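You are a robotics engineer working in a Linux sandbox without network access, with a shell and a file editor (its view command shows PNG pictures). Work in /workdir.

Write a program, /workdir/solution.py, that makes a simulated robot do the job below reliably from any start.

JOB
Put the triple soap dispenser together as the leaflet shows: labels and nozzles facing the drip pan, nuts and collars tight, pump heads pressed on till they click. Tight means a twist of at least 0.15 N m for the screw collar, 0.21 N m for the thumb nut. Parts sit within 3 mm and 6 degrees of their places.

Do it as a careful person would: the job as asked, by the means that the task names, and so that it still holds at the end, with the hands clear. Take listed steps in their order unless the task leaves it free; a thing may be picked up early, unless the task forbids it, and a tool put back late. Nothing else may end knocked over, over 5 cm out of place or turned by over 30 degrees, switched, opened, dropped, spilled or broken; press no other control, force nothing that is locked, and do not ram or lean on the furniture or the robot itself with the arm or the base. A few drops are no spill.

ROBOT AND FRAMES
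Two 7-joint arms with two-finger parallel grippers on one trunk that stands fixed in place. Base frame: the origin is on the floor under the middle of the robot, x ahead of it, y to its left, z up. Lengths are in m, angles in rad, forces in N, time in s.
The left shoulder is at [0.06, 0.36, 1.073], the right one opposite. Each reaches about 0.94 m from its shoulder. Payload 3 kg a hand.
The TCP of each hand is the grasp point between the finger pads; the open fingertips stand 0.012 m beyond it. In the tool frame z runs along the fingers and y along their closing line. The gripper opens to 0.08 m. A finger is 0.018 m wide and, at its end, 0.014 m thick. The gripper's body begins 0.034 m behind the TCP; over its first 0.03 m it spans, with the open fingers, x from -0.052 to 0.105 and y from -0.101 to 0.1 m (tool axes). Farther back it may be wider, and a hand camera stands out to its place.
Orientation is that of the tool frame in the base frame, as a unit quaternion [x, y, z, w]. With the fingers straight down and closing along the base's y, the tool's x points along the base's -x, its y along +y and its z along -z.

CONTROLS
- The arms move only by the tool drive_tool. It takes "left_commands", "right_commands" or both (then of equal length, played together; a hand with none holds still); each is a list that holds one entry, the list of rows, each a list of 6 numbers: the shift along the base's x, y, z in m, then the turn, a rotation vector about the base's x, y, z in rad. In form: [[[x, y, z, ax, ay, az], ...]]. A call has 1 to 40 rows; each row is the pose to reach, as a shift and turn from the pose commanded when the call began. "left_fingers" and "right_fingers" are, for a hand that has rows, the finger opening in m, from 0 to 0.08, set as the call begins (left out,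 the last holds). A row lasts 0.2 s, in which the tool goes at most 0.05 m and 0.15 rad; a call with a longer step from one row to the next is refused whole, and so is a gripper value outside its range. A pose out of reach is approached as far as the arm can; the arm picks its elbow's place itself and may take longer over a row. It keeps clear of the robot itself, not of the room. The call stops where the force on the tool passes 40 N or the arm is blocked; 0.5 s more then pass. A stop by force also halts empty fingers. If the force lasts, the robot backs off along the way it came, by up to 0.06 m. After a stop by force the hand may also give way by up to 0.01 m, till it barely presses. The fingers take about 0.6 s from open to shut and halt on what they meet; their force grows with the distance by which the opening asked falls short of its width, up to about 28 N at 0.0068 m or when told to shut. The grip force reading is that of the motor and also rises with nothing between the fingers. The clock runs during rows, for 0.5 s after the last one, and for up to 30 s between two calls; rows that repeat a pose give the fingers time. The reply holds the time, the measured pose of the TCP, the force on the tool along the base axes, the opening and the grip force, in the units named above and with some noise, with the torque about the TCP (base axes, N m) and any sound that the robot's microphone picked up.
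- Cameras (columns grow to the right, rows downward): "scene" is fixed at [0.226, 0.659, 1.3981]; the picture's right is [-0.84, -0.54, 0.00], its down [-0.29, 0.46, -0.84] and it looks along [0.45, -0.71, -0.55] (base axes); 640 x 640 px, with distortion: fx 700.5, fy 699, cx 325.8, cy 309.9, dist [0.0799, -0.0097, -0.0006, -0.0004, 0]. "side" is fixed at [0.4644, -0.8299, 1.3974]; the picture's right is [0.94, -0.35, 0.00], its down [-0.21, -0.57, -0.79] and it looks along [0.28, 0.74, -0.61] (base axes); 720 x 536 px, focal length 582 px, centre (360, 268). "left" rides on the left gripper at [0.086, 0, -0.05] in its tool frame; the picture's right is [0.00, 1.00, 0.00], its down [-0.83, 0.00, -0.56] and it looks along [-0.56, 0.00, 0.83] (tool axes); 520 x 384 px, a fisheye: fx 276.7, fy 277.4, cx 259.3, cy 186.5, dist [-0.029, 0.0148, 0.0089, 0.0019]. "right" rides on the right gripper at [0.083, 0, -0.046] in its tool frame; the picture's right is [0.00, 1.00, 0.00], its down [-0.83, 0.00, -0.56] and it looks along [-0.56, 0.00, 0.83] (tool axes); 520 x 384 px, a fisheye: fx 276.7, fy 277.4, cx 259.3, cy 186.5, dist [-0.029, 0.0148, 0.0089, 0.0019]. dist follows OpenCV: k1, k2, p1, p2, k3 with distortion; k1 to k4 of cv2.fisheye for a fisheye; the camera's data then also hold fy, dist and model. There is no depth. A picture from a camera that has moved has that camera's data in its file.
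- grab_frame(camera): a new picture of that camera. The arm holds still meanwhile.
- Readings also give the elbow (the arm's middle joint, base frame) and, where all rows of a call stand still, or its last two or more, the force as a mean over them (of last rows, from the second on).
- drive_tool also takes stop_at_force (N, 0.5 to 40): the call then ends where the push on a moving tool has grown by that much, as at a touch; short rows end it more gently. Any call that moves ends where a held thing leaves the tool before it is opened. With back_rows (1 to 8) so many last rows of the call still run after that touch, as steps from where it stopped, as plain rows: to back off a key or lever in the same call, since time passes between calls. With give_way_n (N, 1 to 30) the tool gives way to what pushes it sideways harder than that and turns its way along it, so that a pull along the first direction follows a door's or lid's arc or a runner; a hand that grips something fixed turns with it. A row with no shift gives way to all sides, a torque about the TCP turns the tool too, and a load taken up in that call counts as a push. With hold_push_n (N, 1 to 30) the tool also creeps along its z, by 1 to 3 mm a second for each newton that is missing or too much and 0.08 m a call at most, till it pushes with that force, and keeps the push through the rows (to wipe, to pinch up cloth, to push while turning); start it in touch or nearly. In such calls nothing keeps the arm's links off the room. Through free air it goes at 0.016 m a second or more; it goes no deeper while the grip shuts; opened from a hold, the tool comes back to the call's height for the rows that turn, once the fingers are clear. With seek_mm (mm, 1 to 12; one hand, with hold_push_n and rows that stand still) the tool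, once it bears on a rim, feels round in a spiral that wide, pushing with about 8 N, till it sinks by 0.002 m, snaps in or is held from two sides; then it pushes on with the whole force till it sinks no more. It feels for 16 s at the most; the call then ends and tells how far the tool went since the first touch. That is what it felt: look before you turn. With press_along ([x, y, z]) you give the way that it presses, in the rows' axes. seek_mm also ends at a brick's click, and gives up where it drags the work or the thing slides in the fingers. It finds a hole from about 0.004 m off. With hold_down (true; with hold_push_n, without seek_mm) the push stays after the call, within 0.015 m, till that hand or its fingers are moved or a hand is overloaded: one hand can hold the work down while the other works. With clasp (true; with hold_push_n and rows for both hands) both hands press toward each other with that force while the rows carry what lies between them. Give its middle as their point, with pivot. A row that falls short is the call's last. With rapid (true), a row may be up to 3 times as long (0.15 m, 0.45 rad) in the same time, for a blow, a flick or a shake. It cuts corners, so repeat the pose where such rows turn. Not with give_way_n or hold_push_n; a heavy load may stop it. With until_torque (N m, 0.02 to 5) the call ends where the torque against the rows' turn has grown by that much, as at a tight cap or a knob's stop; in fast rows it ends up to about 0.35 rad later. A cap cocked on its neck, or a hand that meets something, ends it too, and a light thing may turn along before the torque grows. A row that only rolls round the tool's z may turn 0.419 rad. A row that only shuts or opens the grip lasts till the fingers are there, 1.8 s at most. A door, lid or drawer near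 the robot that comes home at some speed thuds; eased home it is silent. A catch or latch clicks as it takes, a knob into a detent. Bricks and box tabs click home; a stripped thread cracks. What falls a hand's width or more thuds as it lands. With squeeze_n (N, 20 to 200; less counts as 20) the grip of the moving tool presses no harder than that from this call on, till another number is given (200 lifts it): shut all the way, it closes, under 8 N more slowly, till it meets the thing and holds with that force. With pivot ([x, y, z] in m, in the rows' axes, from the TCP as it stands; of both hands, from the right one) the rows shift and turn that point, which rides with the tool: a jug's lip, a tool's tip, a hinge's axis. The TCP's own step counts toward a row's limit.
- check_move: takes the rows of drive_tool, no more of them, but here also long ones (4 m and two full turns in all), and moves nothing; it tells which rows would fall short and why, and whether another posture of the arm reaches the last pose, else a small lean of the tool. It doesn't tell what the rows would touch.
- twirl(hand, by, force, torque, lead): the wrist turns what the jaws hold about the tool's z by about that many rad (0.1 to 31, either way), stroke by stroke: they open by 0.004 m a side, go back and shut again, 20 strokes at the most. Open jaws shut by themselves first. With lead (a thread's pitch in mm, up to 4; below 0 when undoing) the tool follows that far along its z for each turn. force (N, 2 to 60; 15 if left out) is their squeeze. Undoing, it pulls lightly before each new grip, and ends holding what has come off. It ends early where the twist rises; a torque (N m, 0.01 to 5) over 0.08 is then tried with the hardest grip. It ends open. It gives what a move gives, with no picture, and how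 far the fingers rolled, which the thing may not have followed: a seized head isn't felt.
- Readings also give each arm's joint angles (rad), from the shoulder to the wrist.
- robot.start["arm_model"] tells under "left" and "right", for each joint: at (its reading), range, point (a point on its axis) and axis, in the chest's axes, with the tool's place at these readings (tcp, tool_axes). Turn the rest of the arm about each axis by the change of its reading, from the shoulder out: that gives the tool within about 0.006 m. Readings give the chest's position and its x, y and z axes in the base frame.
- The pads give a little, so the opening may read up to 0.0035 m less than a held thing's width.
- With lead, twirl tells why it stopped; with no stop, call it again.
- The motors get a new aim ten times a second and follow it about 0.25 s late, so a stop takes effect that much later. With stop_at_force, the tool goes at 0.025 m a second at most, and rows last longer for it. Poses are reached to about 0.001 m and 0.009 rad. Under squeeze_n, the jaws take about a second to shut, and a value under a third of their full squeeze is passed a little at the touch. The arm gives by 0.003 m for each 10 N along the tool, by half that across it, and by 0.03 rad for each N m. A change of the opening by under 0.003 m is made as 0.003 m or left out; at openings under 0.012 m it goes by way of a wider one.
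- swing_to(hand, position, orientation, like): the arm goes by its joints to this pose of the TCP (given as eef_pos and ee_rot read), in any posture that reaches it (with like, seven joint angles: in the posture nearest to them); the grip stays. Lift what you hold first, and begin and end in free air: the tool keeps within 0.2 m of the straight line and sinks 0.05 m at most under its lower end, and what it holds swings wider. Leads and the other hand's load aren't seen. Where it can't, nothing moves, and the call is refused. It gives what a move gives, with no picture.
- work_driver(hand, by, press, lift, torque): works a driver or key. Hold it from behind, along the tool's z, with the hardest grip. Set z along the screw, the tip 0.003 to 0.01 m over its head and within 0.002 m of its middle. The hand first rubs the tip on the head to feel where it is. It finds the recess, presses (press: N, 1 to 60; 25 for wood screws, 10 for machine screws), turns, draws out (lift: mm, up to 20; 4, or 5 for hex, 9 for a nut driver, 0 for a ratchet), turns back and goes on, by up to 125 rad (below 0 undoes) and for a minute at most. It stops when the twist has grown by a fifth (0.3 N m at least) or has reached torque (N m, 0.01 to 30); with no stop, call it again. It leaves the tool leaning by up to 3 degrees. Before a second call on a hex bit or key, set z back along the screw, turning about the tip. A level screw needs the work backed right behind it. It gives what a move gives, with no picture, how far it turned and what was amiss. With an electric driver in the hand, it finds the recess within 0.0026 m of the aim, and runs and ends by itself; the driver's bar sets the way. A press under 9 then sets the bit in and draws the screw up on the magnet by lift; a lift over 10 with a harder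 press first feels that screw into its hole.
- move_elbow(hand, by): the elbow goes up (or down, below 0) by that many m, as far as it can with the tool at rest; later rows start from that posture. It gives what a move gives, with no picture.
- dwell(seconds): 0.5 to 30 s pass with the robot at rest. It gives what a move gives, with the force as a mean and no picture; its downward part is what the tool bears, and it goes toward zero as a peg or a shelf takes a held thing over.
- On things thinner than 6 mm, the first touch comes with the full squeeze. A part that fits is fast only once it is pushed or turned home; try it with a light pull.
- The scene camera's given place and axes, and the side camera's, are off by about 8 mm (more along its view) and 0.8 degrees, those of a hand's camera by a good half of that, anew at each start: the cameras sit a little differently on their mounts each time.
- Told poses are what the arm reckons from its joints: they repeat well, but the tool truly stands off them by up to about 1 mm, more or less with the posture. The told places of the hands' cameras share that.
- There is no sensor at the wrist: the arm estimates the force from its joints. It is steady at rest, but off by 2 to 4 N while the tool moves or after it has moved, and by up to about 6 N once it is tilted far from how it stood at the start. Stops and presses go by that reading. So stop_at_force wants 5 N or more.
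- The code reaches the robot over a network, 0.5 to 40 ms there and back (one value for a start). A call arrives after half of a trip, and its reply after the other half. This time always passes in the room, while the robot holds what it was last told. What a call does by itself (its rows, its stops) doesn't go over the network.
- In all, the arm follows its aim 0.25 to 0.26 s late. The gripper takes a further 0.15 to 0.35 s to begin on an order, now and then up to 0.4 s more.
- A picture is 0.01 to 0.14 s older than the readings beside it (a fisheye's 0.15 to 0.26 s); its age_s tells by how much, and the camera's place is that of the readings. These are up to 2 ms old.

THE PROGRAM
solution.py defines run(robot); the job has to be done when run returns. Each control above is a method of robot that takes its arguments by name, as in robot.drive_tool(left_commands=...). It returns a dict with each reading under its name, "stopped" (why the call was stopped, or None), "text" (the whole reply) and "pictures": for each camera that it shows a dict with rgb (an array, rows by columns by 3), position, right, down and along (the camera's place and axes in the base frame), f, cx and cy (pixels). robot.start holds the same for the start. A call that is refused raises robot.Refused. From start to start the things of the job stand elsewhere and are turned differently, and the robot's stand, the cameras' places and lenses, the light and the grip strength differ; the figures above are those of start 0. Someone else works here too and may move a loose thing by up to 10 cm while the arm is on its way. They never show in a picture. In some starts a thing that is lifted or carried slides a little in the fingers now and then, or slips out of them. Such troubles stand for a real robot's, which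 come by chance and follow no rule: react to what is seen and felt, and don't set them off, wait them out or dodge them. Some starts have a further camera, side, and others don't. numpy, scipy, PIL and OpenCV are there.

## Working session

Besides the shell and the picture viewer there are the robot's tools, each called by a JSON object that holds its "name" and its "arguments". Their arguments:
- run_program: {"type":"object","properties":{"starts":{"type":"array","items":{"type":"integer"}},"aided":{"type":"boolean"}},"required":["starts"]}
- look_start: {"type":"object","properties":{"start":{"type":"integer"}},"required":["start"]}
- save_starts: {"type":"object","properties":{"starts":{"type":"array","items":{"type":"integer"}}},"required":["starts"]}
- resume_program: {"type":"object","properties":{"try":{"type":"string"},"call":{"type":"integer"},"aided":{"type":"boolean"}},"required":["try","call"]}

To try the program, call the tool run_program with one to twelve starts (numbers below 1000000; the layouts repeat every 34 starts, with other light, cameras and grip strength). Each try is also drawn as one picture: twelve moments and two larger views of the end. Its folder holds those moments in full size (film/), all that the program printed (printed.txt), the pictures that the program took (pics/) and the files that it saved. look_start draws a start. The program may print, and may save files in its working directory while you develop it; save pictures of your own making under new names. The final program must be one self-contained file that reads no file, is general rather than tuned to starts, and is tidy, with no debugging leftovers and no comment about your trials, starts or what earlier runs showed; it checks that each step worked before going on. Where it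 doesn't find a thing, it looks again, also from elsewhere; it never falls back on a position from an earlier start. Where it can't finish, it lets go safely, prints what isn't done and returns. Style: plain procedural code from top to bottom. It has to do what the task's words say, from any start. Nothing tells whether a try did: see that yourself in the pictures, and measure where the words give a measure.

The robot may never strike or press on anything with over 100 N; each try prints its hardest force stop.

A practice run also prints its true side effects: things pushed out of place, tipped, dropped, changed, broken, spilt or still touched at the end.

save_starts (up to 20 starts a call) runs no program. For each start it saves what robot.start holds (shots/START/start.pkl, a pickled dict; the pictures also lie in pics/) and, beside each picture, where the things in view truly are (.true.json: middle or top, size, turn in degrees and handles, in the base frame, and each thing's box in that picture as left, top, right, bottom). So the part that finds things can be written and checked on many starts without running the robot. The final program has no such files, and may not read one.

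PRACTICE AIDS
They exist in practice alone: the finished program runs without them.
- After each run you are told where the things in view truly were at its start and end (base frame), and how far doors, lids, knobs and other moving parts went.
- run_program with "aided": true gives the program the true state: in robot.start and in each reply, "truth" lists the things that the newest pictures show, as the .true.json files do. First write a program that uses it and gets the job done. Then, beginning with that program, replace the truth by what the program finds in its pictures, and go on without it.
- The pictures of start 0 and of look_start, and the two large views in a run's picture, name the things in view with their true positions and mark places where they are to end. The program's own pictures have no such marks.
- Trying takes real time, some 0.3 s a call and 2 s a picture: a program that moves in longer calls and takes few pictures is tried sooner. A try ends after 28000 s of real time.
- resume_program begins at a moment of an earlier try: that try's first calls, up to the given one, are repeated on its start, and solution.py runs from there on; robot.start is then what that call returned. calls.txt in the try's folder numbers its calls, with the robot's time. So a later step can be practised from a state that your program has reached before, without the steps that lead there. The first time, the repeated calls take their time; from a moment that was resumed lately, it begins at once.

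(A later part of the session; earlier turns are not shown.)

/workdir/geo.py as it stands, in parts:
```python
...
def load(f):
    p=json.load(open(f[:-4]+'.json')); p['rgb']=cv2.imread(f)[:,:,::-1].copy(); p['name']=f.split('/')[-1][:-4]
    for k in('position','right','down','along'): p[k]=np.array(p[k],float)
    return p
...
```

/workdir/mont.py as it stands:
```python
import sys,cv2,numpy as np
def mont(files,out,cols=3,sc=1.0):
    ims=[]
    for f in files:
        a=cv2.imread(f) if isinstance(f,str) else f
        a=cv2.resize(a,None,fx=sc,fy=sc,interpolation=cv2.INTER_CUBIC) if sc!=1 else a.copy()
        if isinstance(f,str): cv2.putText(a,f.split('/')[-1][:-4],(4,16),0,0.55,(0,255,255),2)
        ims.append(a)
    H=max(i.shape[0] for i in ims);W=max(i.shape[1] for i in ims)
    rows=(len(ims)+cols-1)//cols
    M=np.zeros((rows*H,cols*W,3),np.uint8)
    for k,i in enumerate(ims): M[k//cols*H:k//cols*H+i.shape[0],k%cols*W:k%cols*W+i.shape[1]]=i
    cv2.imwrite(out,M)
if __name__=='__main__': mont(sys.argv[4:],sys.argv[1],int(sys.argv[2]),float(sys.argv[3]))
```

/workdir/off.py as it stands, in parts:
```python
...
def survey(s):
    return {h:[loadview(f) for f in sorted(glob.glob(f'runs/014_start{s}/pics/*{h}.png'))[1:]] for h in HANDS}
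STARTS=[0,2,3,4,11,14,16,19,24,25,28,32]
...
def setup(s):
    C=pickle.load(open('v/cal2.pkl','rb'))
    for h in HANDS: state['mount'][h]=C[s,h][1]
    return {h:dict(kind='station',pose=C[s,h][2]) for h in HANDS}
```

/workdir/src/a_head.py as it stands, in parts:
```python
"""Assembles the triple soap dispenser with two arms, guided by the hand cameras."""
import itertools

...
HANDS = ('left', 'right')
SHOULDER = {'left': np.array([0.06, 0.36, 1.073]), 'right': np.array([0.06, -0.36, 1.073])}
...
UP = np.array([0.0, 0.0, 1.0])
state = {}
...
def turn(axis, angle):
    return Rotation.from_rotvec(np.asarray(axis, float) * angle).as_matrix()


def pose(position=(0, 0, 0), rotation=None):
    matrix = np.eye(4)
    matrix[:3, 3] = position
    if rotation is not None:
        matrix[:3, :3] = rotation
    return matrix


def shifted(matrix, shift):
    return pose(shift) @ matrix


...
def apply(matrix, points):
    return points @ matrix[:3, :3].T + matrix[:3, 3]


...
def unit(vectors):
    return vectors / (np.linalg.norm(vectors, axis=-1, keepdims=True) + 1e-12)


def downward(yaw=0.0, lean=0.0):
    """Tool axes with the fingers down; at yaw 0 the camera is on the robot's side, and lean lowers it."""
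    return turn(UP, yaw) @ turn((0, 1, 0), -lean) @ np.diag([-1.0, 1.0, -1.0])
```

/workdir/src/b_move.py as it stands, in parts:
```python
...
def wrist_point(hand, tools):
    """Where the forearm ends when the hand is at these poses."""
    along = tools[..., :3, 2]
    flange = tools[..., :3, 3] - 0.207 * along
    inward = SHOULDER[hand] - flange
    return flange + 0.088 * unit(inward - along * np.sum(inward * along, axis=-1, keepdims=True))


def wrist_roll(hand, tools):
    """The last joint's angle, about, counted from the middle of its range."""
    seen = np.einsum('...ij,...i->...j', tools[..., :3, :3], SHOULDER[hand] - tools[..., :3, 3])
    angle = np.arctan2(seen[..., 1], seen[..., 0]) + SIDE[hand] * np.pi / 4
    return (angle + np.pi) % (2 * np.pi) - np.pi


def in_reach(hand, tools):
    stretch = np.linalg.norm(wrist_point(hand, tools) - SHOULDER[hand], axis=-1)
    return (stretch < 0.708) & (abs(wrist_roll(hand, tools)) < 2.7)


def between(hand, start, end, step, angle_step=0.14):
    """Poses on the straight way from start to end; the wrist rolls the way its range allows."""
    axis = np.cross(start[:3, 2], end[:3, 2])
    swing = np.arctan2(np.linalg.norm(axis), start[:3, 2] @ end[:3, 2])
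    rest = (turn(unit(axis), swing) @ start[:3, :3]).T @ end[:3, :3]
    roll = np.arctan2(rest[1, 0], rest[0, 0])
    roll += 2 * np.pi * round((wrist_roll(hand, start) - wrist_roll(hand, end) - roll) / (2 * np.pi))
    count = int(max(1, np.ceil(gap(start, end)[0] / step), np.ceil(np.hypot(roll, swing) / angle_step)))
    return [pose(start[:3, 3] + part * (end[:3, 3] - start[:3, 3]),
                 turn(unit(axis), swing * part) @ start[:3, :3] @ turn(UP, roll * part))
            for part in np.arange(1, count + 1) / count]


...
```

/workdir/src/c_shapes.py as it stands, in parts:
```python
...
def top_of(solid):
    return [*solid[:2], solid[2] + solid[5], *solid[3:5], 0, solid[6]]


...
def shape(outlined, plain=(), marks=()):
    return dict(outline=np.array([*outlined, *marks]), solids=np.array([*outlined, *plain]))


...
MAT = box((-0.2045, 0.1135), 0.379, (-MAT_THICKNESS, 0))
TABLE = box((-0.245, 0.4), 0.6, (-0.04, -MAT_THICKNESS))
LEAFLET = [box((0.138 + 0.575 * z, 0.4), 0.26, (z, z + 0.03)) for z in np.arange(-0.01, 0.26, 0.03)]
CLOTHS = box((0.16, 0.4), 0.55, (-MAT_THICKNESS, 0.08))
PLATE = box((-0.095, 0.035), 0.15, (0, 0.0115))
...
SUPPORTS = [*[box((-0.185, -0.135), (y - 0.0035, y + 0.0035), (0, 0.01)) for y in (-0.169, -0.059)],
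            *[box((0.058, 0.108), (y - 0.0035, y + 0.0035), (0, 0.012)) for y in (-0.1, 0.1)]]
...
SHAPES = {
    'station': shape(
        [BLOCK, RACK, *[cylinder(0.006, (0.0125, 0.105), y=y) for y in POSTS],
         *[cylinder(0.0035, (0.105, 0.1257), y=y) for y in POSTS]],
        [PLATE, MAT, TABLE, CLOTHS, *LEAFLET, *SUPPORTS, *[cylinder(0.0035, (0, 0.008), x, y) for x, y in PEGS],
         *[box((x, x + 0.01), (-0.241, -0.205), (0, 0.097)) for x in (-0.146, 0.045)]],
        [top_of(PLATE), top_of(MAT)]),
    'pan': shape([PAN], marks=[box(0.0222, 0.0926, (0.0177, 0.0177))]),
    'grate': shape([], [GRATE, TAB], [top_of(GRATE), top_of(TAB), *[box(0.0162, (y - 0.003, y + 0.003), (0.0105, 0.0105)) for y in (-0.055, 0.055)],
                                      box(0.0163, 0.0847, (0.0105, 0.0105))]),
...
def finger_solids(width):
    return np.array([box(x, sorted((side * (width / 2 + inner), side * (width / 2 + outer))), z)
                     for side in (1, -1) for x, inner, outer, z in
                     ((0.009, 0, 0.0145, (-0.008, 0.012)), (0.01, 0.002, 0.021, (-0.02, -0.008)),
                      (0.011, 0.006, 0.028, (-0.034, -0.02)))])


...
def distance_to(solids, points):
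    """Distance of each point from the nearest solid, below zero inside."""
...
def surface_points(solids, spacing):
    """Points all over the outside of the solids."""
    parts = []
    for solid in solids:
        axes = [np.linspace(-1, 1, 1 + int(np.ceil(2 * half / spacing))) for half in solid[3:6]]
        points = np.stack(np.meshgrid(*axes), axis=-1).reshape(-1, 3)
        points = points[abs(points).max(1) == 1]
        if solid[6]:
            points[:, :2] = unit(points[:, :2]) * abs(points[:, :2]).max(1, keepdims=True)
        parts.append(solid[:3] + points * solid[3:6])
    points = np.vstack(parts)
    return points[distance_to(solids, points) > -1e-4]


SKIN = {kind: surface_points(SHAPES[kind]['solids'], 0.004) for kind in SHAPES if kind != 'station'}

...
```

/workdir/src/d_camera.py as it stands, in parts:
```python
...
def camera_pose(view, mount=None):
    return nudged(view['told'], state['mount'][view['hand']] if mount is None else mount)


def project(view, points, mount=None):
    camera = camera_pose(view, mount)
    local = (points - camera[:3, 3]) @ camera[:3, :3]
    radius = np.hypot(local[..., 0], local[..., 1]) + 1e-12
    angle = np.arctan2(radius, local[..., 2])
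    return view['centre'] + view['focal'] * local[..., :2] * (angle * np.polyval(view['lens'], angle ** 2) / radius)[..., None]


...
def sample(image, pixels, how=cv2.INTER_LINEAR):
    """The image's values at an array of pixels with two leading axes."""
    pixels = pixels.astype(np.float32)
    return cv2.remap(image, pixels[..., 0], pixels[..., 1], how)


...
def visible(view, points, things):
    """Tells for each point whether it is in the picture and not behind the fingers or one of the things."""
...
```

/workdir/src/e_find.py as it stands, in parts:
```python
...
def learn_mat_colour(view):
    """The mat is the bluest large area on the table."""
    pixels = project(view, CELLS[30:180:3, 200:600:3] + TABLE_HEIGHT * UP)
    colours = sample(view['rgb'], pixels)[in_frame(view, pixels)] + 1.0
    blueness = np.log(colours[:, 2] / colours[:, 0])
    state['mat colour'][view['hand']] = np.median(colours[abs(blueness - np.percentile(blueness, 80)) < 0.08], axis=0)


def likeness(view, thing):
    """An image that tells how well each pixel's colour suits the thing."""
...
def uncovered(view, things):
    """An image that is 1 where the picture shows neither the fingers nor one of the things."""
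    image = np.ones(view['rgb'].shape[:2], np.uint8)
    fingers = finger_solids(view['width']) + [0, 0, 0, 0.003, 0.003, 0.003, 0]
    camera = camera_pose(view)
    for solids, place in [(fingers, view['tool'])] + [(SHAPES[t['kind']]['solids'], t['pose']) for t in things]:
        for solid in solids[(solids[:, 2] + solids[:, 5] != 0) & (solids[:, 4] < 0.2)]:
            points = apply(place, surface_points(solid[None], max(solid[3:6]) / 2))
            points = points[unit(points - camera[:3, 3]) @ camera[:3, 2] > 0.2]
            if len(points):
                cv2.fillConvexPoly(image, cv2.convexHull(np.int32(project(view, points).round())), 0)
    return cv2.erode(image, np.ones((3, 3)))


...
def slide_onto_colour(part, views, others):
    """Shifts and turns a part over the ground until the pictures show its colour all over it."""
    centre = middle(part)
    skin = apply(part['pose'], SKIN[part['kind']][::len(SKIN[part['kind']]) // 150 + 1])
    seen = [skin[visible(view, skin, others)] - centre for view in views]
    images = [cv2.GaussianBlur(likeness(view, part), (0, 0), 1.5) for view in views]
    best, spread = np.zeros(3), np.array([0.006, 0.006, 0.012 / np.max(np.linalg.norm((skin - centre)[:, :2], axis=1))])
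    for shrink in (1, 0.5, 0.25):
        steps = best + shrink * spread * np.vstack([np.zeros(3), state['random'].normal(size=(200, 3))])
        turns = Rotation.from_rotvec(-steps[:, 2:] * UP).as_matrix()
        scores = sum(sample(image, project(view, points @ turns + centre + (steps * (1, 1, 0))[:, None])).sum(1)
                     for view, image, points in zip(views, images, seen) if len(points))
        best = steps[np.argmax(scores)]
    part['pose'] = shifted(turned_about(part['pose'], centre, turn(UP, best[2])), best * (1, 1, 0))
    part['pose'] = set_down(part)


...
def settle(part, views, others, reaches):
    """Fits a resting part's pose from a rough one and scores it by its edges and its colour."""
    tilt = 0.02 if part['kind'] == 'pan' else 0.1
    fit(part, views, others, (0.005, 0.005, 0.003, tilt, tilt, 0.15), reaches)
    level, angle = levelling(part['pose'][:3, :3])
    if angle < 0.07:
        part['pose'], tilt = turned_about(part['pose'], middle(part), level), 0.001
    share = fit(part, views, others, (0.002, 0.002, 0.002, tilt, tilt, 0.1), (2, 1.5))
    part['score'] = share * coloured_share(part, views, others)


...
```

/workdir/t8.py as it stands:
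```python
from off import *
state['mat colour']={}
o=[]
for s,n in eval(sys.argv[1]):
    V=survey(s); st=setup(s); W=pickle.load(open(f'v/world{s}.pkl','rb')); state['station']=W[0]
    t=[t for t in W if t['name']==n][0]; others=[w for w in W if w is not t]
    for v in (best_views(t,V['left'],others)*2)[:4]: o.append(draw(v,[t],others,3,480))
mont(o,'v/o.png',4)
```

View /workdir/v/o.png

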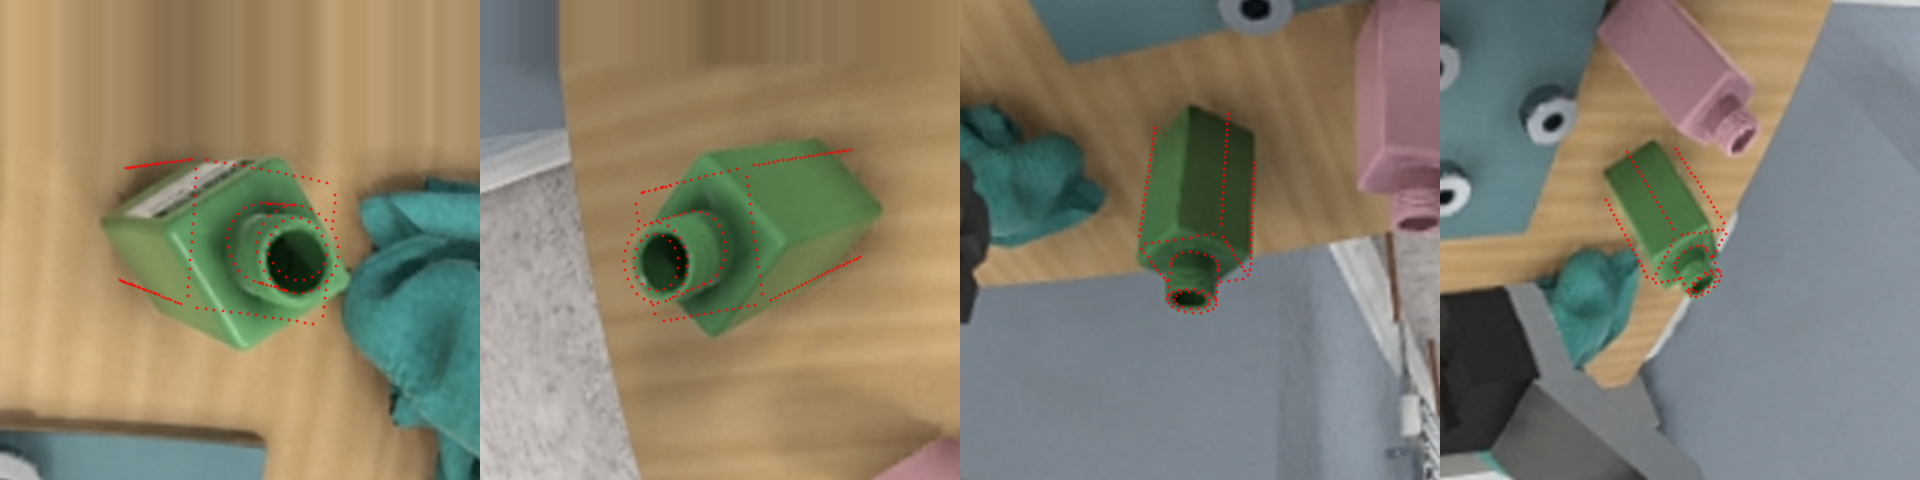

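```bash
cd /workdir; python - <<'E'
s=open('src/c_shapes.py').read()
s=s.replace("[PLATE, MAT, TABLE, CLOTHS, *LEAFLET, *SUPPORTS,","[PLATE, *SUPPORTS,")
s=s.replace("""        [top_of(PLATE), top_of(MAT)]),
""","""        [top_of(PLATE), top_of(MAT)]),
    'room': shape([], [MAT, TABLE, CLOTHS, *LEAFLET]),
""")
s=s.replace("for kind in SHAPES if kind != 'station'}","for kind in SHAPES if kind not in ('station', 'room')}")
open('src/c_shapes.py','w').write(s)
s=open('src/e_find.py').read()
s=s.replace("for solid in solids[(solids[:, 2] + solids[:, 5] != 0) & (solids[:, 4] < 0.2)]:","for solid in solids:")
s=s.replace("SKIN[part['kind']][::len(SKIN[part['kind']]) // 150 + 1])","state['random'].choice(SKIN[part['kind']], 200))")
s=s.replace("np.array([0.006, 0.006, 0.012 / np.max(","np.array([0.01, 0.01, 0.028 / np.max(")
s=s.replace("""    for shrink in (1, 0.5, 0.25):
        steps = best + shrink * spread * np.vstack([np.zeros(3), state['random'].normal(size=(200, 3))])""","""    for shrink in (1, 0.6, 0.3, 0.15):
        steps = best + shrink * spread * np.vstack([np.zeros(3), state['random'].uniform(-1, 1, (400, 3))])""")
s=s.replace("tilt = 0.02 if part['kind'] == 'pan' else 0.1","tilt = 0.02 if part['kind'] in ('pan', 'nut', 'collar') else 0.07")
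open('src/e_find.py','w').write(s)
E
python t7.py
```

```text
== 0 0.77 [-0.1807 -0.0606  0.0201] 0.6
== 2 0.79 [-0.1895 -0.0661  0.0231] 0.6
== 3 0.81 [-0.1726 -0.0155  0.1171] 0.6
== 4 0.79 [-0.1898 -0.07   -0.0469] 0.6
== 11 0.83 [-0.2471 -0.0604  0.0429] 0.6
head         [-0.7  1.   0.7] tilt 8/0 0.50 1.3s
== 14 0.74 [-0.1938 -0.0797  0.0404] 0.6
== 16 0.72 [-0.18   -0.2047  0.0036] 0.6
pan          [-0.6  0.5  2.3] tilt 15/16 0.46 1.5s
== 19 0.8 [-0.2028 -0.0833  0.0527] 0.6
== 24 0.77 [-0.2305 -0.1591 -0.1466] 0.7
== 25 0.82 [-0.2611 -0.0564  0.0772] 0.7
== 28 0.75 [-0.2561 -0.082   0.1911] 0.6
== 32 0.77 [-0.1789  0.0121  0.0302] 0.6
nut          [-1.1 -0.2  0.6] tilt 8/0 0.61 0.8s
flask [0.47 0.47 0.49 0.49 0.49 0.51 0.51 0.51 0.52 0.52 0.53 0.53 0.53 0.54 0.55 0.56 0.57 0.59 0.6  0.6  0.6  0.61 0.61 0.63 0.64 0.65 0.66 0.66 0.66 0.67 0.69 0.69 0.7  0.73 0.76 0.76]
bar [0.71 0.73 0.79 0.79 0.8  0.84 0.85 0.87 0.87 0.87 0.88 0.88]
pan [0.34 0.46 0.47 0.5  0.5  0.53 0.55 0.56 0.57 0.58 0.58 0.6 ]
collar [0.52 0.52 0.54 0.54 0.57 0.58 0.58 0.6  0.61 0.61 0.61 0.61 0.62 0.62 0.62 0.62 0.62 0.62 0.62 0.62 0.63 0.64 0.64 0.64 0.65 0.65 0.65 0.66 0.66 0.67 0.68 0.68 0.68 0.69 0.69 0.7 ]
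grate [0.71 0.72 0.74 0.74 0.74 0.75 0.76 0.76 0.77 0.8  0.8  0.82]
head [0.45 0.46 0.46 0.5  0.5  0.5  0.51 0.52 0.52 0.52 0.53 0.53 0.54 0.54 0.54 0.54 0.55 0.57 0.58 0.58 0.58 0.59 0.59 0.59 0.59 0.6  0.6  0.61 0.61 0.61 0.61 0.61 0.62 0.62 0.63 0.63]
nut [0.53 0.56 0.57 0.58 0.58 0.59 0.59 0.61 0.61 0.61 0.61 0.62 0.62 0.62 0.63 0.63 0.63 0.64 0.66 0.66 0.66 0.67 0.67 0.69]
```

```bash
cd /workdir; cat > t9.py <<'E'
from off import *
state['mat colour']={}
rows=[]
for s in STARTS:
    V=survey(s); st=setup(s); W=pickle.load(open(f'v/world{s}.pkl','rb')); state['station']=W[0]
    learn_mat_colour(V['left'][0])
    for t in W:
        if t['kind']!='flask': continue
        o=f"{s} {t['name'][:4]} {'L' if t['pose'][2,2]<.5 else ' '}"
        for k in range(4):
            P=t['pose']@pose(rotation=turn(UP,k*np.pi/2)); best=None
            pts=apply(P,np.array([[(-.0242,y,z) for y in np.linspace(-.013,.013,9) for z in np.linspace(*zz,4)] for zz in ((.010,.024),(.036,.062),(.072,.077))]))
            res=[]
            for v in V['left']:
                likeness(v,t); d=camera_pose(v)[:3,3]-pts[1].mean(0); c=unit(d)@-P[:3,0]
                seen=visible(v,pts.reshape(-1,3),W).reshape(3,-1)
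                if c>.15 and seen.mean(1).min()>.5:
                    px=project(v,pts); T=sample(v['tones'],px); G=sample(np.float32(v['classes']['grey']),px)
                    m=[T[i][seen[i]].mean() for i in range(3)]; g=[G[i][seen[i]].mean() for i in range(3)]
                    res.append((c/np.linalg.norm(d),c,m[1]-m[2],g[1]-g[0]))
            o+=' | '+('c%.2f %5.2f %5.2f'%max(res)[1:] if res else '       -         ')
        print(o)
E
python t9.py
```

```text
0 sham   | c0.69  0.58  1.00 | c0.39 -0.03  0.00 |        -          | c0.44 -0.02  0.00
0 cond L | c0.98  0.41  0.47 | c0.42 -0.01  0.00 |        -          | c0.37  0.01  0.00
0 body   | c0.63 -0.04  0.00 | c0.19 -0.07  0.00 | c0.44 -0.02  0.00 | c0.57  0.57  1.00
2 sham L | c0.92  0.03  0.00 |        -          |        -          | c0.30  0.17  0.00
2 cond L | c0.98  0.01  0.00 | c0.31  0.26  0.00 |        -          | c0.28  0.49  0.91
2 body   | c0.22  0.43  0.98 |        -          | c0.61 -0.01  0.00 | c0.64 -0.02  0.00
3 sham   | c0.68  0.57  1.00 |        -          | c0.41 -0.01  0.00 | c0.53 -0.01  0.00
3 cond   | c0.49  0.49  1.00 |        -          | c0.25 -0.01  0.00 | c0.67 -0.00  0.00
3 body L | c0.99  0.02  0.00 | c0.47 -0.01  0.00 |        -          | c0.30  0.01  0.00
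4 sham L | c0.94  0.02  0.00 | c0.43  0.01  0.00 |        -          | c0.34 -0.05  0.00
4 cond   | c0.47 -0.02  0.00 |        -          | c0.30 -0.03  0.00 | c0.68 -0.03  0.00
4 body   | c0.50  0.57  1.00 |        -          |        -          | c0.64 -0.01  0.00
11 sham   | c0.77 -0.01  0.00 | c0.36  0.01  0.00 |        -          | c0.17 -0.03  0.00
11 cond   | c0.59 -0.02  0.00 | c0.52 -0.17 -0.10 | c0.62 -0.01  0.00 | c0.37  0.50  1.00
11 body   | c0.60  0.54  1.00 | c0.22 -0.05  0.00 | c0.63 -0.01  0.00 | c0.46 -0.04 -0.33
14 sham L | c0.94  0.04  0.00 |        -          |        -          | c0.46  0.02  0.00
14 cond   | c0.55 -0.03  0.00 | c0.30 -0.03  0.00 | c0.59  0.47  1.00 | c0.42 -0.02  0.00
14 body   | c0.44 -0.00  0.00 | c0.59  0.55  1.00 |        -          |        -         
16 sham   | c0.67 -0.05  0.00 |        -          |        -          | c0.60 -0.01  0.00
16 cond   | c0.59 -0.02  0.00 |        -          | c0.63 -0.01  0.00 | c0.29  0.37  0.94
16 body   | c0.67 -0.02  0.00 | c0.26 -0.02  0.00 | c0.56 -0.00  0.00 | c0.46  0.50  1.00
19 sham   | c0.58  0.64  1.00 |        -          | c0.27  0.01  0.00 | c0.60 -0.02  0.00
19 cond L | c0.93  0.03 -0.40 | c0.26 -0.01  0.00 |        -          | c0.57  0.47  1.00
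19 body   | c0.49  0.55  1.00 | c0.46 -0.03  0.00 | c0.34 -0.02  0.00 | c0.63 -0.01  0.00
24 sham   | c0.36 -0.02  0.00 |        -          | c0.47  0.60  1.00 | c0.70 -0.01  0.00
24 cond   | c0.60  0.52  1.00 | c0.29 -0.10 -0.02 | c0.34 -0.04  0.00 | c0.65 -0.01  0.00
24 body L | c0.98  0.02  0.00 | c0.53  0.59  1.00 |        -          |        -         
25 sham   | c0.54  0.51  1.00 | c0.20 -0.04  0.00 | c0.63 -0.04  0.00 | c0.49 -0.02  0.00
25 cond   | c0.78  0.05  0.00 | c0.49 -0.02  0.00 |        -          | c0.15 -0.01  0.00
25 body   | c0.15  0.34  0.98 | c0.85 -0.02  0.00 | c0.36  0.01  0.00 |        -         
28 sham   | c0.51 -0.01  0.00 |        -          | c0.29  0.55  0.96 | c0.60 -0.00  0.00
28 cond   | c0.32 -0.02 -0.03 |        -          | c0.54  0.52  1.00 | c0.66 -0.02  0.00
28 body L | c0.99  0.29  1.00 | c0.35  0.02  0.00 |        -          | c0.30  0.05  0.00
32 sham   | c0.74  0.61  1.00 | c0.35 -0.01  0.00 |        -          | c0.32 -0.01  0.00
32 cond   | c0.59 -0.02  0.00 | c0.53 -0.01  0.00 | c0.62 -0.00  0.00 | c0.35  0.44  1.00
32 body   | c0.66 -0.04  0.00 |        -          | c0.47 -0.02  0.00 | c0.63 -0.02  0.00
```

```bash
cd /workdir; python -c "
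import pickle
d=pickle.load(open('shots/1/start.pkl','rb'))
for h in ('left','right'):
    m=d['arm_model'][h]
    print(h,m)
"; ls runs/008_start1 runs/007_start1; grep -n "" runs/008_start1/calls.txt | sed -n '195,232p' | cut -c1-200
```

```text
left {'at': [0.10036, 0.05498, 0.07697, 2.18288, -0.00541, 0.90303, 0.18082], 'range': [[-2.86234, 2.86234], [-1.72788, 1.72788], [-2.86234, 2.86234], [0.10472, 3.03687], [-2.86234, 2.86234], [-0.57596, 3.12414], [-3.64774, 2.07694]], 'point': [[0.06, 0.36, 0.0], [0.06, 0.36, 0.0], [0.0773, 0.3583, 0.3155], [0.1584, 0.3437, 0.311], [0.5055, 0.2808, 0.1383], [0.5055, 0.2808, 0.1383], [0.5921, 0.265, 0.0314]], 'axis': [[0.0, 0.0, -1.0], [0.1002, 0.995, 0.0], [-0.0547, 0.0055, -0.9985], [0.1763, 0.9843, -0.0042], [-0.773, 0.1411, 0.6185], [0.1796, 0.9837, 0.0001], [-0.0008, 0.0001, 1.0]], 'slides': [False, False, False, False, False, False, False], 'tcp': [0.5922, 0.265, -0.0686], 'tool_axes': [[-1.0, -0.0002, -0.0008], [-0.0002, 1.0, -0.0001], [0.0008, -0.0001, -1.0]]}
right {'at': [0.11065, -0.28798, 0.08971, 2.27521, 0.0281, 1.15296, 0.18605], 'range': [[-2.86234, 2.86234], [-1.72788, 1.72788], [-2.86234, 2.86234], [0.10472, 3.03687], [-2.86234, 2.86234], [-0.57596, 3.12414], [-3.64774, 2.07694]], 'point': [[0.06, -0.36, 0.0], [0.06, -0.36, 0.0], [-0.0292, -0.3699, 0.303], [0.0483, -0.3539, 0.3263], [0.4257, -0.2807, 0.2461], [0.4257, -0.2807, 0.2461], [0.5123, -0.2645, 0.1391]], 'axis': [[0.0, 0.0, 1.0], [-0.1104, 0.9939, 0.0], [-0.2823, -0.0314, 0.9588], [-0.1953, 0.9804, -0.0254], [0.8985, 0.1685, -0.4053], [-0.1842, 0.9829, 0.0002], [0.0004, 0.0003, -1.0]], 'slides': [False, False, False, False, False, False, False], 'tcp': [0.5123, -0.2645, 0.0391], 'tool_axes': [[-1.0, 0.0007, -0.0004], [0.0007, 1.0, 0.0003], [0.0004, 0.0003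, -1.0]]}
runs/007_start1:
calls.txt
film
film.png
pics
printed.txt
solution.py

runs/008_start1:
calls.txt
film
film.png
pics
printed.txt
solution.py
195:195 205.9 s grab_frame
196:196 207.6 s drive_tool
197:197 208.7 s drive_tool
198:198 209.6 s drive_tool
199:199 210.7 s dwell
200:200 211.3 s drive_tool
201:201 212.4 s dwell
202:202 213.1 s drive_tool
203:203 214.1 s dwell
204:204 214.8 s drive_tool
205:205 215.8 s dwell
206:206 215.8 s grab_frame
207:207 216.7 s drive_tool
208:208 218.3 s drive_tool
209:209 219.3 s dwell
210:210 221.5 s drive_tool
211:211 222.5 s dwell
212:212 222.5 s grab_frame
213:213 225.0 s drive_tool
214:214 225.7 s drive_tool
215:215 226.7 s dwell
216:216 227.4 s drive_tool
217:217 228.4 s dwell
218:218 229.1 s drive_tool
219:219 230.1 s dwell
220:220 230.8 s drive_tool
221:221 231.9 s dwell
222:222 231.9 s grab_frame
223:223 233.7 s drive_tool
224:224 234.8 s drive_tool
225:225 235.8 s dwell
226:226 236.9 s drive_tool
227:227 239.8 s drive_tool
228:228 240.8 s dwell
229:229 240.8 s grab_frame
230:230 243.5 s drive_tool
```

```bash
cd /workdir; sed -n '/^def run/,$p' runs/008_start1/solution.py | cut -c1-220; grep -n -i "bar\|force" runs/008_start1/printed.txt | tail -22 | cut -c1-220
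```

```text
def run(robot):
    S['robot']=robot; keep(robot.start); main(robot)
def main(robot):
    pi=np.pi; A=np.array; rad=np.radians
    h='left'
    for nm,c,y0,y1,lean,py in (('cond',[.635,.225],-6,0,0,0),('body',[.719,.2],-151,-31,12,-.07),('shamp',[.834,.21],0,-53,0,.07)):
        R=tool(rad(y0),rad(lean)); c=A(c+[.857])+[.0003,-.0007,0]
        go(h,c+[0,0,.12],R,fingers=.045); exact(h,c+[0,0,.035],R); look(h)
        go(h,c,R,step=.02,say=True); grip(h,0); truth(S,nm)
        rel(h,[0,0,.14],step=.025,say=True); look(h); truth(S,nm)
        R=tool(rad(y1),rad(lean)); t=A([.7653,-.0007+py,.869])
        go(h,t+[0,0,.13],R,step=.03); exact(h,t+[0,0,.03],R,step=.03); look(h); truth(S,nm)
        go(h,t-[0,0,.004],R,stop_at_force=7,say=True); truth(S,nm); grip(h,.04); rel(h,[0,0,.11]); look(h); truth(S,nm)
    R=tool(-pi/2); c=A([.592,-.099+.035-.0007,.765])
    go(h,[.6,0,.98],R,fingers=.06); go(h,c+[0,0,.1],R); exact(h,c+[0,0,.03],R); look(h); go(h,c,R,step=.02,say=True); grip(h,0); truth(S,'bar')
    rel(h,[0,0,.14],step=.02,say=True); look(h); truth(S,'bar')
    t=A([.7653,.035-.0007,.860]); go(h,t+[0,0,.045],R,step=.02); exact(h,t+[0,0,.028],R); look(h); truth(S,'bar')
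    go(h,t-[0,0,.004],R,stop_at_force=7,say=True); truth(S,'bar'); grip(h,.055); rel(h,[0,0,.1]); go(h,[.68,.0,.98],tool(0)); look(h); truth(S,'bar')
    go(h,[.5,.42,1.05],tool(0))
9:l to [ 7.653e-01 -7.000e-04  8.650e-01] err [0.1 0.1 3.8] [ 0. -4.  0.] F [-2.0, -0.2, 1.7] w 0.0255 stopped in row 1 (left hand): the force on the tool changed by as much []
21:l to [ 0.7653 -0.0707  0.865 ] err [0.3 0.1 3.7] [-3.  0.  4.] F [-0.1, 0.9, 2.2] w 0.0252 stopped in row 1 (left hand): the force on the tool changed by as much []
40:    lock bar [0.595, -0.1, 0.762] -90.0 11
42:    lock bar [0.592, -0.099, 0.896] -91.0 10
44:    lock bar [0.765, 0.0, 0.879] -90.0 9
45:l to [0.7653 0.0343 0.856 ] err [ 0.1  0.3 10.6] [-6.  6. -3.] F [0.3, 0.4, -0.6] w 0.0435 stopped in row 1 (left hand): the force on the tool changed by as much []
46:    lock bar [0.765, 0.0, 0.859] -90.0 9
48:    lock bar [0.766, 0.0, 0.856] -90.0 0
```

```bash
cd /workdir
cat > src/f_plan.py <<'E'


# ---------------------------------------------------------------- keeping clear

HAND_SKIN = surface_points(HAND_SOLIDS, 0.008)
WRIST_SKIN = 0.06 * unit(surface_points(np.array([box(1, 1, 1)]), 0.5))
NEAR = 0.02


@functools.cache
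def finger_skin(width):
    return surface_points(finger_solids(width), 0.004)


def room_around(points, things):
    """The distance of each point from the nearest thing, up to NEAR."""
    room = np.full(len(points), NEAR)
    low, high = points.min(0) - NEAR, points.max(0) + NEAR
    for thing in things:
        solids, place = SHAPES[thing['kind']]['solids'], thing['pose']
        centres, halves = apply(place, solids[:, :3]), solids[:, 3:6] @ abs(place[:3, :3].T)
        near = ((centres + halves > low) & (centres - halves < high)).all(1)
        for solid, centre, half in zip(solids[near], centres[near], halves[near]):
            close = np.flatnonzero(abs(points[:, 2] - centre[2]) < half[2] + NEAR)
            close = close[(abs(points[close, :2] - centre[:2]) < half[:2] + NEAR).all(1)]
            if len(close):
                local = (points[close] - place[:3, 3]) @ place[:3, :3]
                room[close] = np.minimum(room[close], distance_to(solid[None], local))
    return room


def tightness(hand, tool, width, things, load=None):
    """From 0, where the hand and its load have plenty of room, to 1 and more, where they would touch something."""
    fingers = apply(tool, finger_skin(round(width, 3)))
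    body = np.vstack([apply(tool, HAND_SKIN), wrist_point(hand, tool) + WRIST_SKIN])
    room = room_around(np.vstack([fingers, body] + ([] if load is None else [apply(tool, load)])), things)
    fingers, body, carried = np.split(room, [len(fingers), len(fingers) + len(body)])
    return max(0, (0.006 - fingers.min()) / 0.005, (0.016 - body.min()) / 0.013, (0.006 - carried.min(initial=1)) / 0.005)


def is_clear(hand, poses, width, things, load=None, limit=1.0):
    return all(in_reach(hand, tool) and tightness(hand, tool, width, things, load) < limit for tool in poses)


def way_out(hand, tool, width, things, load=None, length=0.06):
    """A pose to which the hand can draw back from this one, along the fingers or straight up, or None."""
    for direction in (-tool[:3, 2], UP, unit(UP - tool[:3, 2])):
        poses = [shifted(tool, direction * distance) for distance in np.arange(length, 0.001, -0.015)]
        if is_clear(hand, poses, width, things, load):
            return poses[0]
    return None


def drawn_in(hand, tool):
    """The pose, moved toward the shoulder as far as the arm needs."""
    for _ in range(60):
        if stretch(hand, tool) < LONGEST_STRETCH - 0.003:
            break
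        tool = shifted(tool, 0.004 * unit((SHOULDER[hand] - tool[:3, 3]) * (1, 1, 0)))
    return tool


def route(hand, start, end, width, things, load=None):
    """The corners of the lowest way from start to end that has room to spare."""
    floor = min(start[2, 3], end[2, 3])
    for height in floor + np.arange(0, 0.4, 0.025):
        corners = [drawn_in(hand, shifted(tool, (height - tool[2, 3]) * UP)) if height > tool[2, 3] else tool for tool in (start, end)]
        across = between(hand, *corners, 0.012, 0.07)
        if all(tightness(hand, tool, width, things, load) < max(0.05, *ends) for tool in across[2:-3]
               for ends in [[tightness_near(hand, tool, corner, width, things, load) for corner in (start, end)]]):
            break
    return [*corners, end]
E
python - <<'E'
s=open('/workdir/src/b_move.py').read()
a=s.index("def in_reach"); b=s.index("def between")
s=s[:a]+'''def stretch(hand, tools):
    return np.linalg.norm(wrist_point(hand, tools) - SHOULDER[hand], axis=-1)


def in_reach(hand, tools):
    return (stretch(hand, tools) < LONGEST_STRETCH) & (abs(wrist_roll(hand, tools)) < 2.7)


'''+s[b:]
open('/workdir/src/b_move.py','w').write(s)
s=open('/workdir/src/a_head.py').read()
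s=s.replace("import itertools","import functools\nimport itertools").replace("UP = np","LONGEST_STRETCH = 0.708\nUP = np")
open('/workdir/src/a_head.py','w').write(s)
E
```

```text
(no output)
```

```bash
cd /workdir; python - <<'E'
s=open('src/f_plan.py').read()
a=s.index("def is_clear"); b=s.index("def drawn_in"); c=s.index("def route")
s=s[:a]+'''def is_clear(hand, poses, width, things, load=None, limit=1.0):
    return all(tightness(hand, tool, width, things, load) < limit for tool in poses)


def along_line(tool, shift):
    count = int(np.ceil(np.linalg.norm(shift) / 0.012))
    return [shifted(tool, shift * (i + 1) / count) for i in range(count)]


def way_out(hand, tool, width, things, load=None, length=0.06):
    """A pose with free air above it to which the hand can draw back from this one, or None."""
    for direction in (-tool[:3, 2], UP, unit(UP - tool[:3, 2]))[0 if load is None else 1:] + (-tool[:3, 2],):
        poses = along_line(tool, length * direction)
        if in_reach(hand, poses[-1]) and is_clear(hand, poses + along_line(poses[-1], 0.07 * UP), width, things, load):
            return poses[-1]
    return None


'''+s[b:c]+'''def raised(hand, tool, height):
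    return drawn_in(hand, shifted(tool, (height - tool[2, 3]) * UP)) if height > tool[2, 3] else tool


def route(hand, start, end, width, things, load=None):
    """The corners of a way from start to end that passes over everything with room to spare."""
    height = min(start[2, 3], end[2, 3]) if load is not None else TABLE_HEIGHT + 0.18
    while height < 1.2:
        corners = [raised(hand, tool, height) for tool in (start, end)]
        if is_clear(hand, corners[:1] + between(hand, *corners, 0.012, 0.07), width, things, load, 0.01):
            break
        height += 0.02
    return [raised(hand, tool, height + 0.015) for tool in (start, end)] + [end]


# ---------------------------------------------------------------- ways to grip

ROUND = ('nut', 'collar', 'pump')


def grips_at(point, width, yaws, leans, cost=0.0, backs=(0,), spare=0.014):
    """Grips on a part in its own frame; the fingers lean about the line along which they close."""
    return [dict(tool=pose(point, downward(*np.radians([yaw, lean]))) @ pose((0, 0, -back)), width=width,
                 open=min(0.08, max(0.018, width + spare)), release=max(0.013, width + 0.008), cost=cost + 40 * back)
            for yaw in yaws for lean in leans for back in backs]


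def make_grips():
    around, both = range(0, 360, 15), (0, 12, -12, 24, -24, 35, -35)
    steep = (45, -45, 57, -57)
    grips = {
        'flask': grips_at((0, 0, 0.1085), 0.0255, around, both)
        + grips_at((0, 0, 0.1085), 0.0255, range(0, 360, 90), steep, 0.3)
        + grips_at((0, 0, 0.082), 0.048, range(0, 360, 90), steep, backs=(0.008, 0.014)),
        'pump': grips_at((0, 0, 0.0165), 0.0135, around, both + steep, backs=(0, 0.004)),
        'collar': grips_at((0, 0, 0.015), 0.0353, around, both + steep, backs=(0, 0.003)),
        'nut': grips_at((0, 0, 0.015), 0.0273, around, both + steep, backs=(0, 0.003)),
        'head': grips_at((0, 0, 0.015), 0.0233, [a + b for a in (0, 180) for b in (0, 15, -15, 28, -28)], both + steep, backs=(0, 0.003))
        + grips_at((-0.02, 0, 0.015), 0.0628, (90, 270), both, 0.1, (0, 0.003)),
        'grate': grips_at((0, 0, 0.028), 0.0052, (90, 270), both),
        'pan': [grip for x in (-0.0235, 0.0235) for y in (0, 0.025, -0.025)
                for grip in grips_at((x, y, 0.019), 0.0023, (90, 270), both[:5], 8 * abs(y), spare=0.02)],
        'bar': [grip for y in (0, 0.035, -0.035) for grip in grips_at((0, y, 0.006), 0.0438, (90, 270), both, 3 * abs(y), (0, 0.007))]
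        + [dict(grip, in_holes=True) for y in (0.035, -0.035)
           for grip in grips_at((0, y, 0.0075), 0.0406, (0, 180), (0, 12, -12, 23, -23), 0.3, spare=0.0154)]}
    for kind in ('flask', 'pump', 'collar', 'nut', 'head', 'grate'):
        grips[kind] = [grip for grip in grips[kind] if distance_to(
            SHAPES[kind]['solids'], apply(grip['tool'], np.vstack([finger_skin(grip['release']), HAND_SKIN[HAND_SKIN[:, 2] > -0.05]]))).min() > 0.001]
    return grips


GRIPS = make_grips()


def strain(hand, tools):
    """How awkward poses are for the arm: the lean, and the nearness to its limits. Infinite out of reach."""
    lean = np.arccos(np.clip(-tools[..., 2, 2], -1, 1))
    cost = lean + 10 * np.maximum(0, stretch(hand, tools) - 0.685) + 0.3 * np.maximum(0, abs(wrist_roll(hand, tools)) - 2)
    return np.where(in_reach(hand, tools) & (lean < 1.05), cost, np.inf)


def plan_grip(hand, tool, grip, part, things, pull):
    """How to reach a grip and lift the part out with it, or None if something is in the way."""
    tight = tightness(hand, tool, grip['open'], things)
    if tight >= 1:
        return None
    lifted = shifted(tool, pull * UP)
    load = apply(np.linalg.inv(grip['tool']), SKIN[part['kind']])
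    if not in_reach(hand, lifted) or not is_clear(hand, along_line(tool, pull * UP), grip['width'], things):
        return None
    hover, out = way_out(hand, tool, grip['open'], things), way_out(hand, lifted, grip['width'], things, load, 0.024)
    return None if hover is None or out is None else dict(tool=tool, hover=hover, lifted=lifted, out=out, tight=tight)


def plan_transfer(part, goals, known=None, budget=2.5):
    """The best hand and grip for taking a part to one of the goals, or None.

    Known keeps what has been worked out about taking the part from where it is."""
    things = obstacles(part)
    known = {} if known is None else known
    grips = GRIPS[part['kind']]
    tools = np.array([grip['tool'] for grip in grips])
    picks, places = part['pose'] @ tools, np.array([goal['pose'] for goal in goals])[:, None] @ tools
    costs = np.array([[grip['cost'] for grip in grips] + strain(hand, picks) + strain(hand, places) + setbacks(hand, picks)
                      + 0.03 * abs(wrist_roll(hand, picks) - wrist_roll(hand, places))
                      + np.array([[goal.get('cost', 0)] for goal in goals]) for hand in HANDS])
    best, placings = dict(cost=budget), {}
    for index in np.argsort(costs, axis=None):
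        h, g, i = np.unravel_index(index, costs.shape)
        hand, goal, grip = HANDS[h], goals[g], grips[i]
        if costs[h, g, i] > best['cost'] - 0.05:
            break
        if grip.get('in_holes') and not goal.get('spare'):
            continue
        if (h, i) not in known:
            known[h, i] = plan_grip(hand, picks[i], grip, part, things, pull_of(part))
        if known[h, i] is None or costs[h, g, i] + 0.6 * known[h, i]['tight'] > best['cost']:
            continue
        key = h, grip['width'], (places[g, i].round(4) + 0).tobytes()
        if key not in placings:
            placings[key] = plan_grip(hand, places[g, i], dict(grip, open=grip['release']), part, things, goal['pull'])
        if placings[key]:
            cost = costs[h, g, i] + 0.6 * (known[h, i]['tight'] + placings[key]['tight'])
            if cost < best['cost']:
                best = dict(cost=cost, hand=hand, grip=grip, goal=goal, pick=known[h, i], place=placings[key])
    return best if 'hand' in best else None
'''
open('src/f_plan.py','w').write(s)
E
```

```text
(no output)
```

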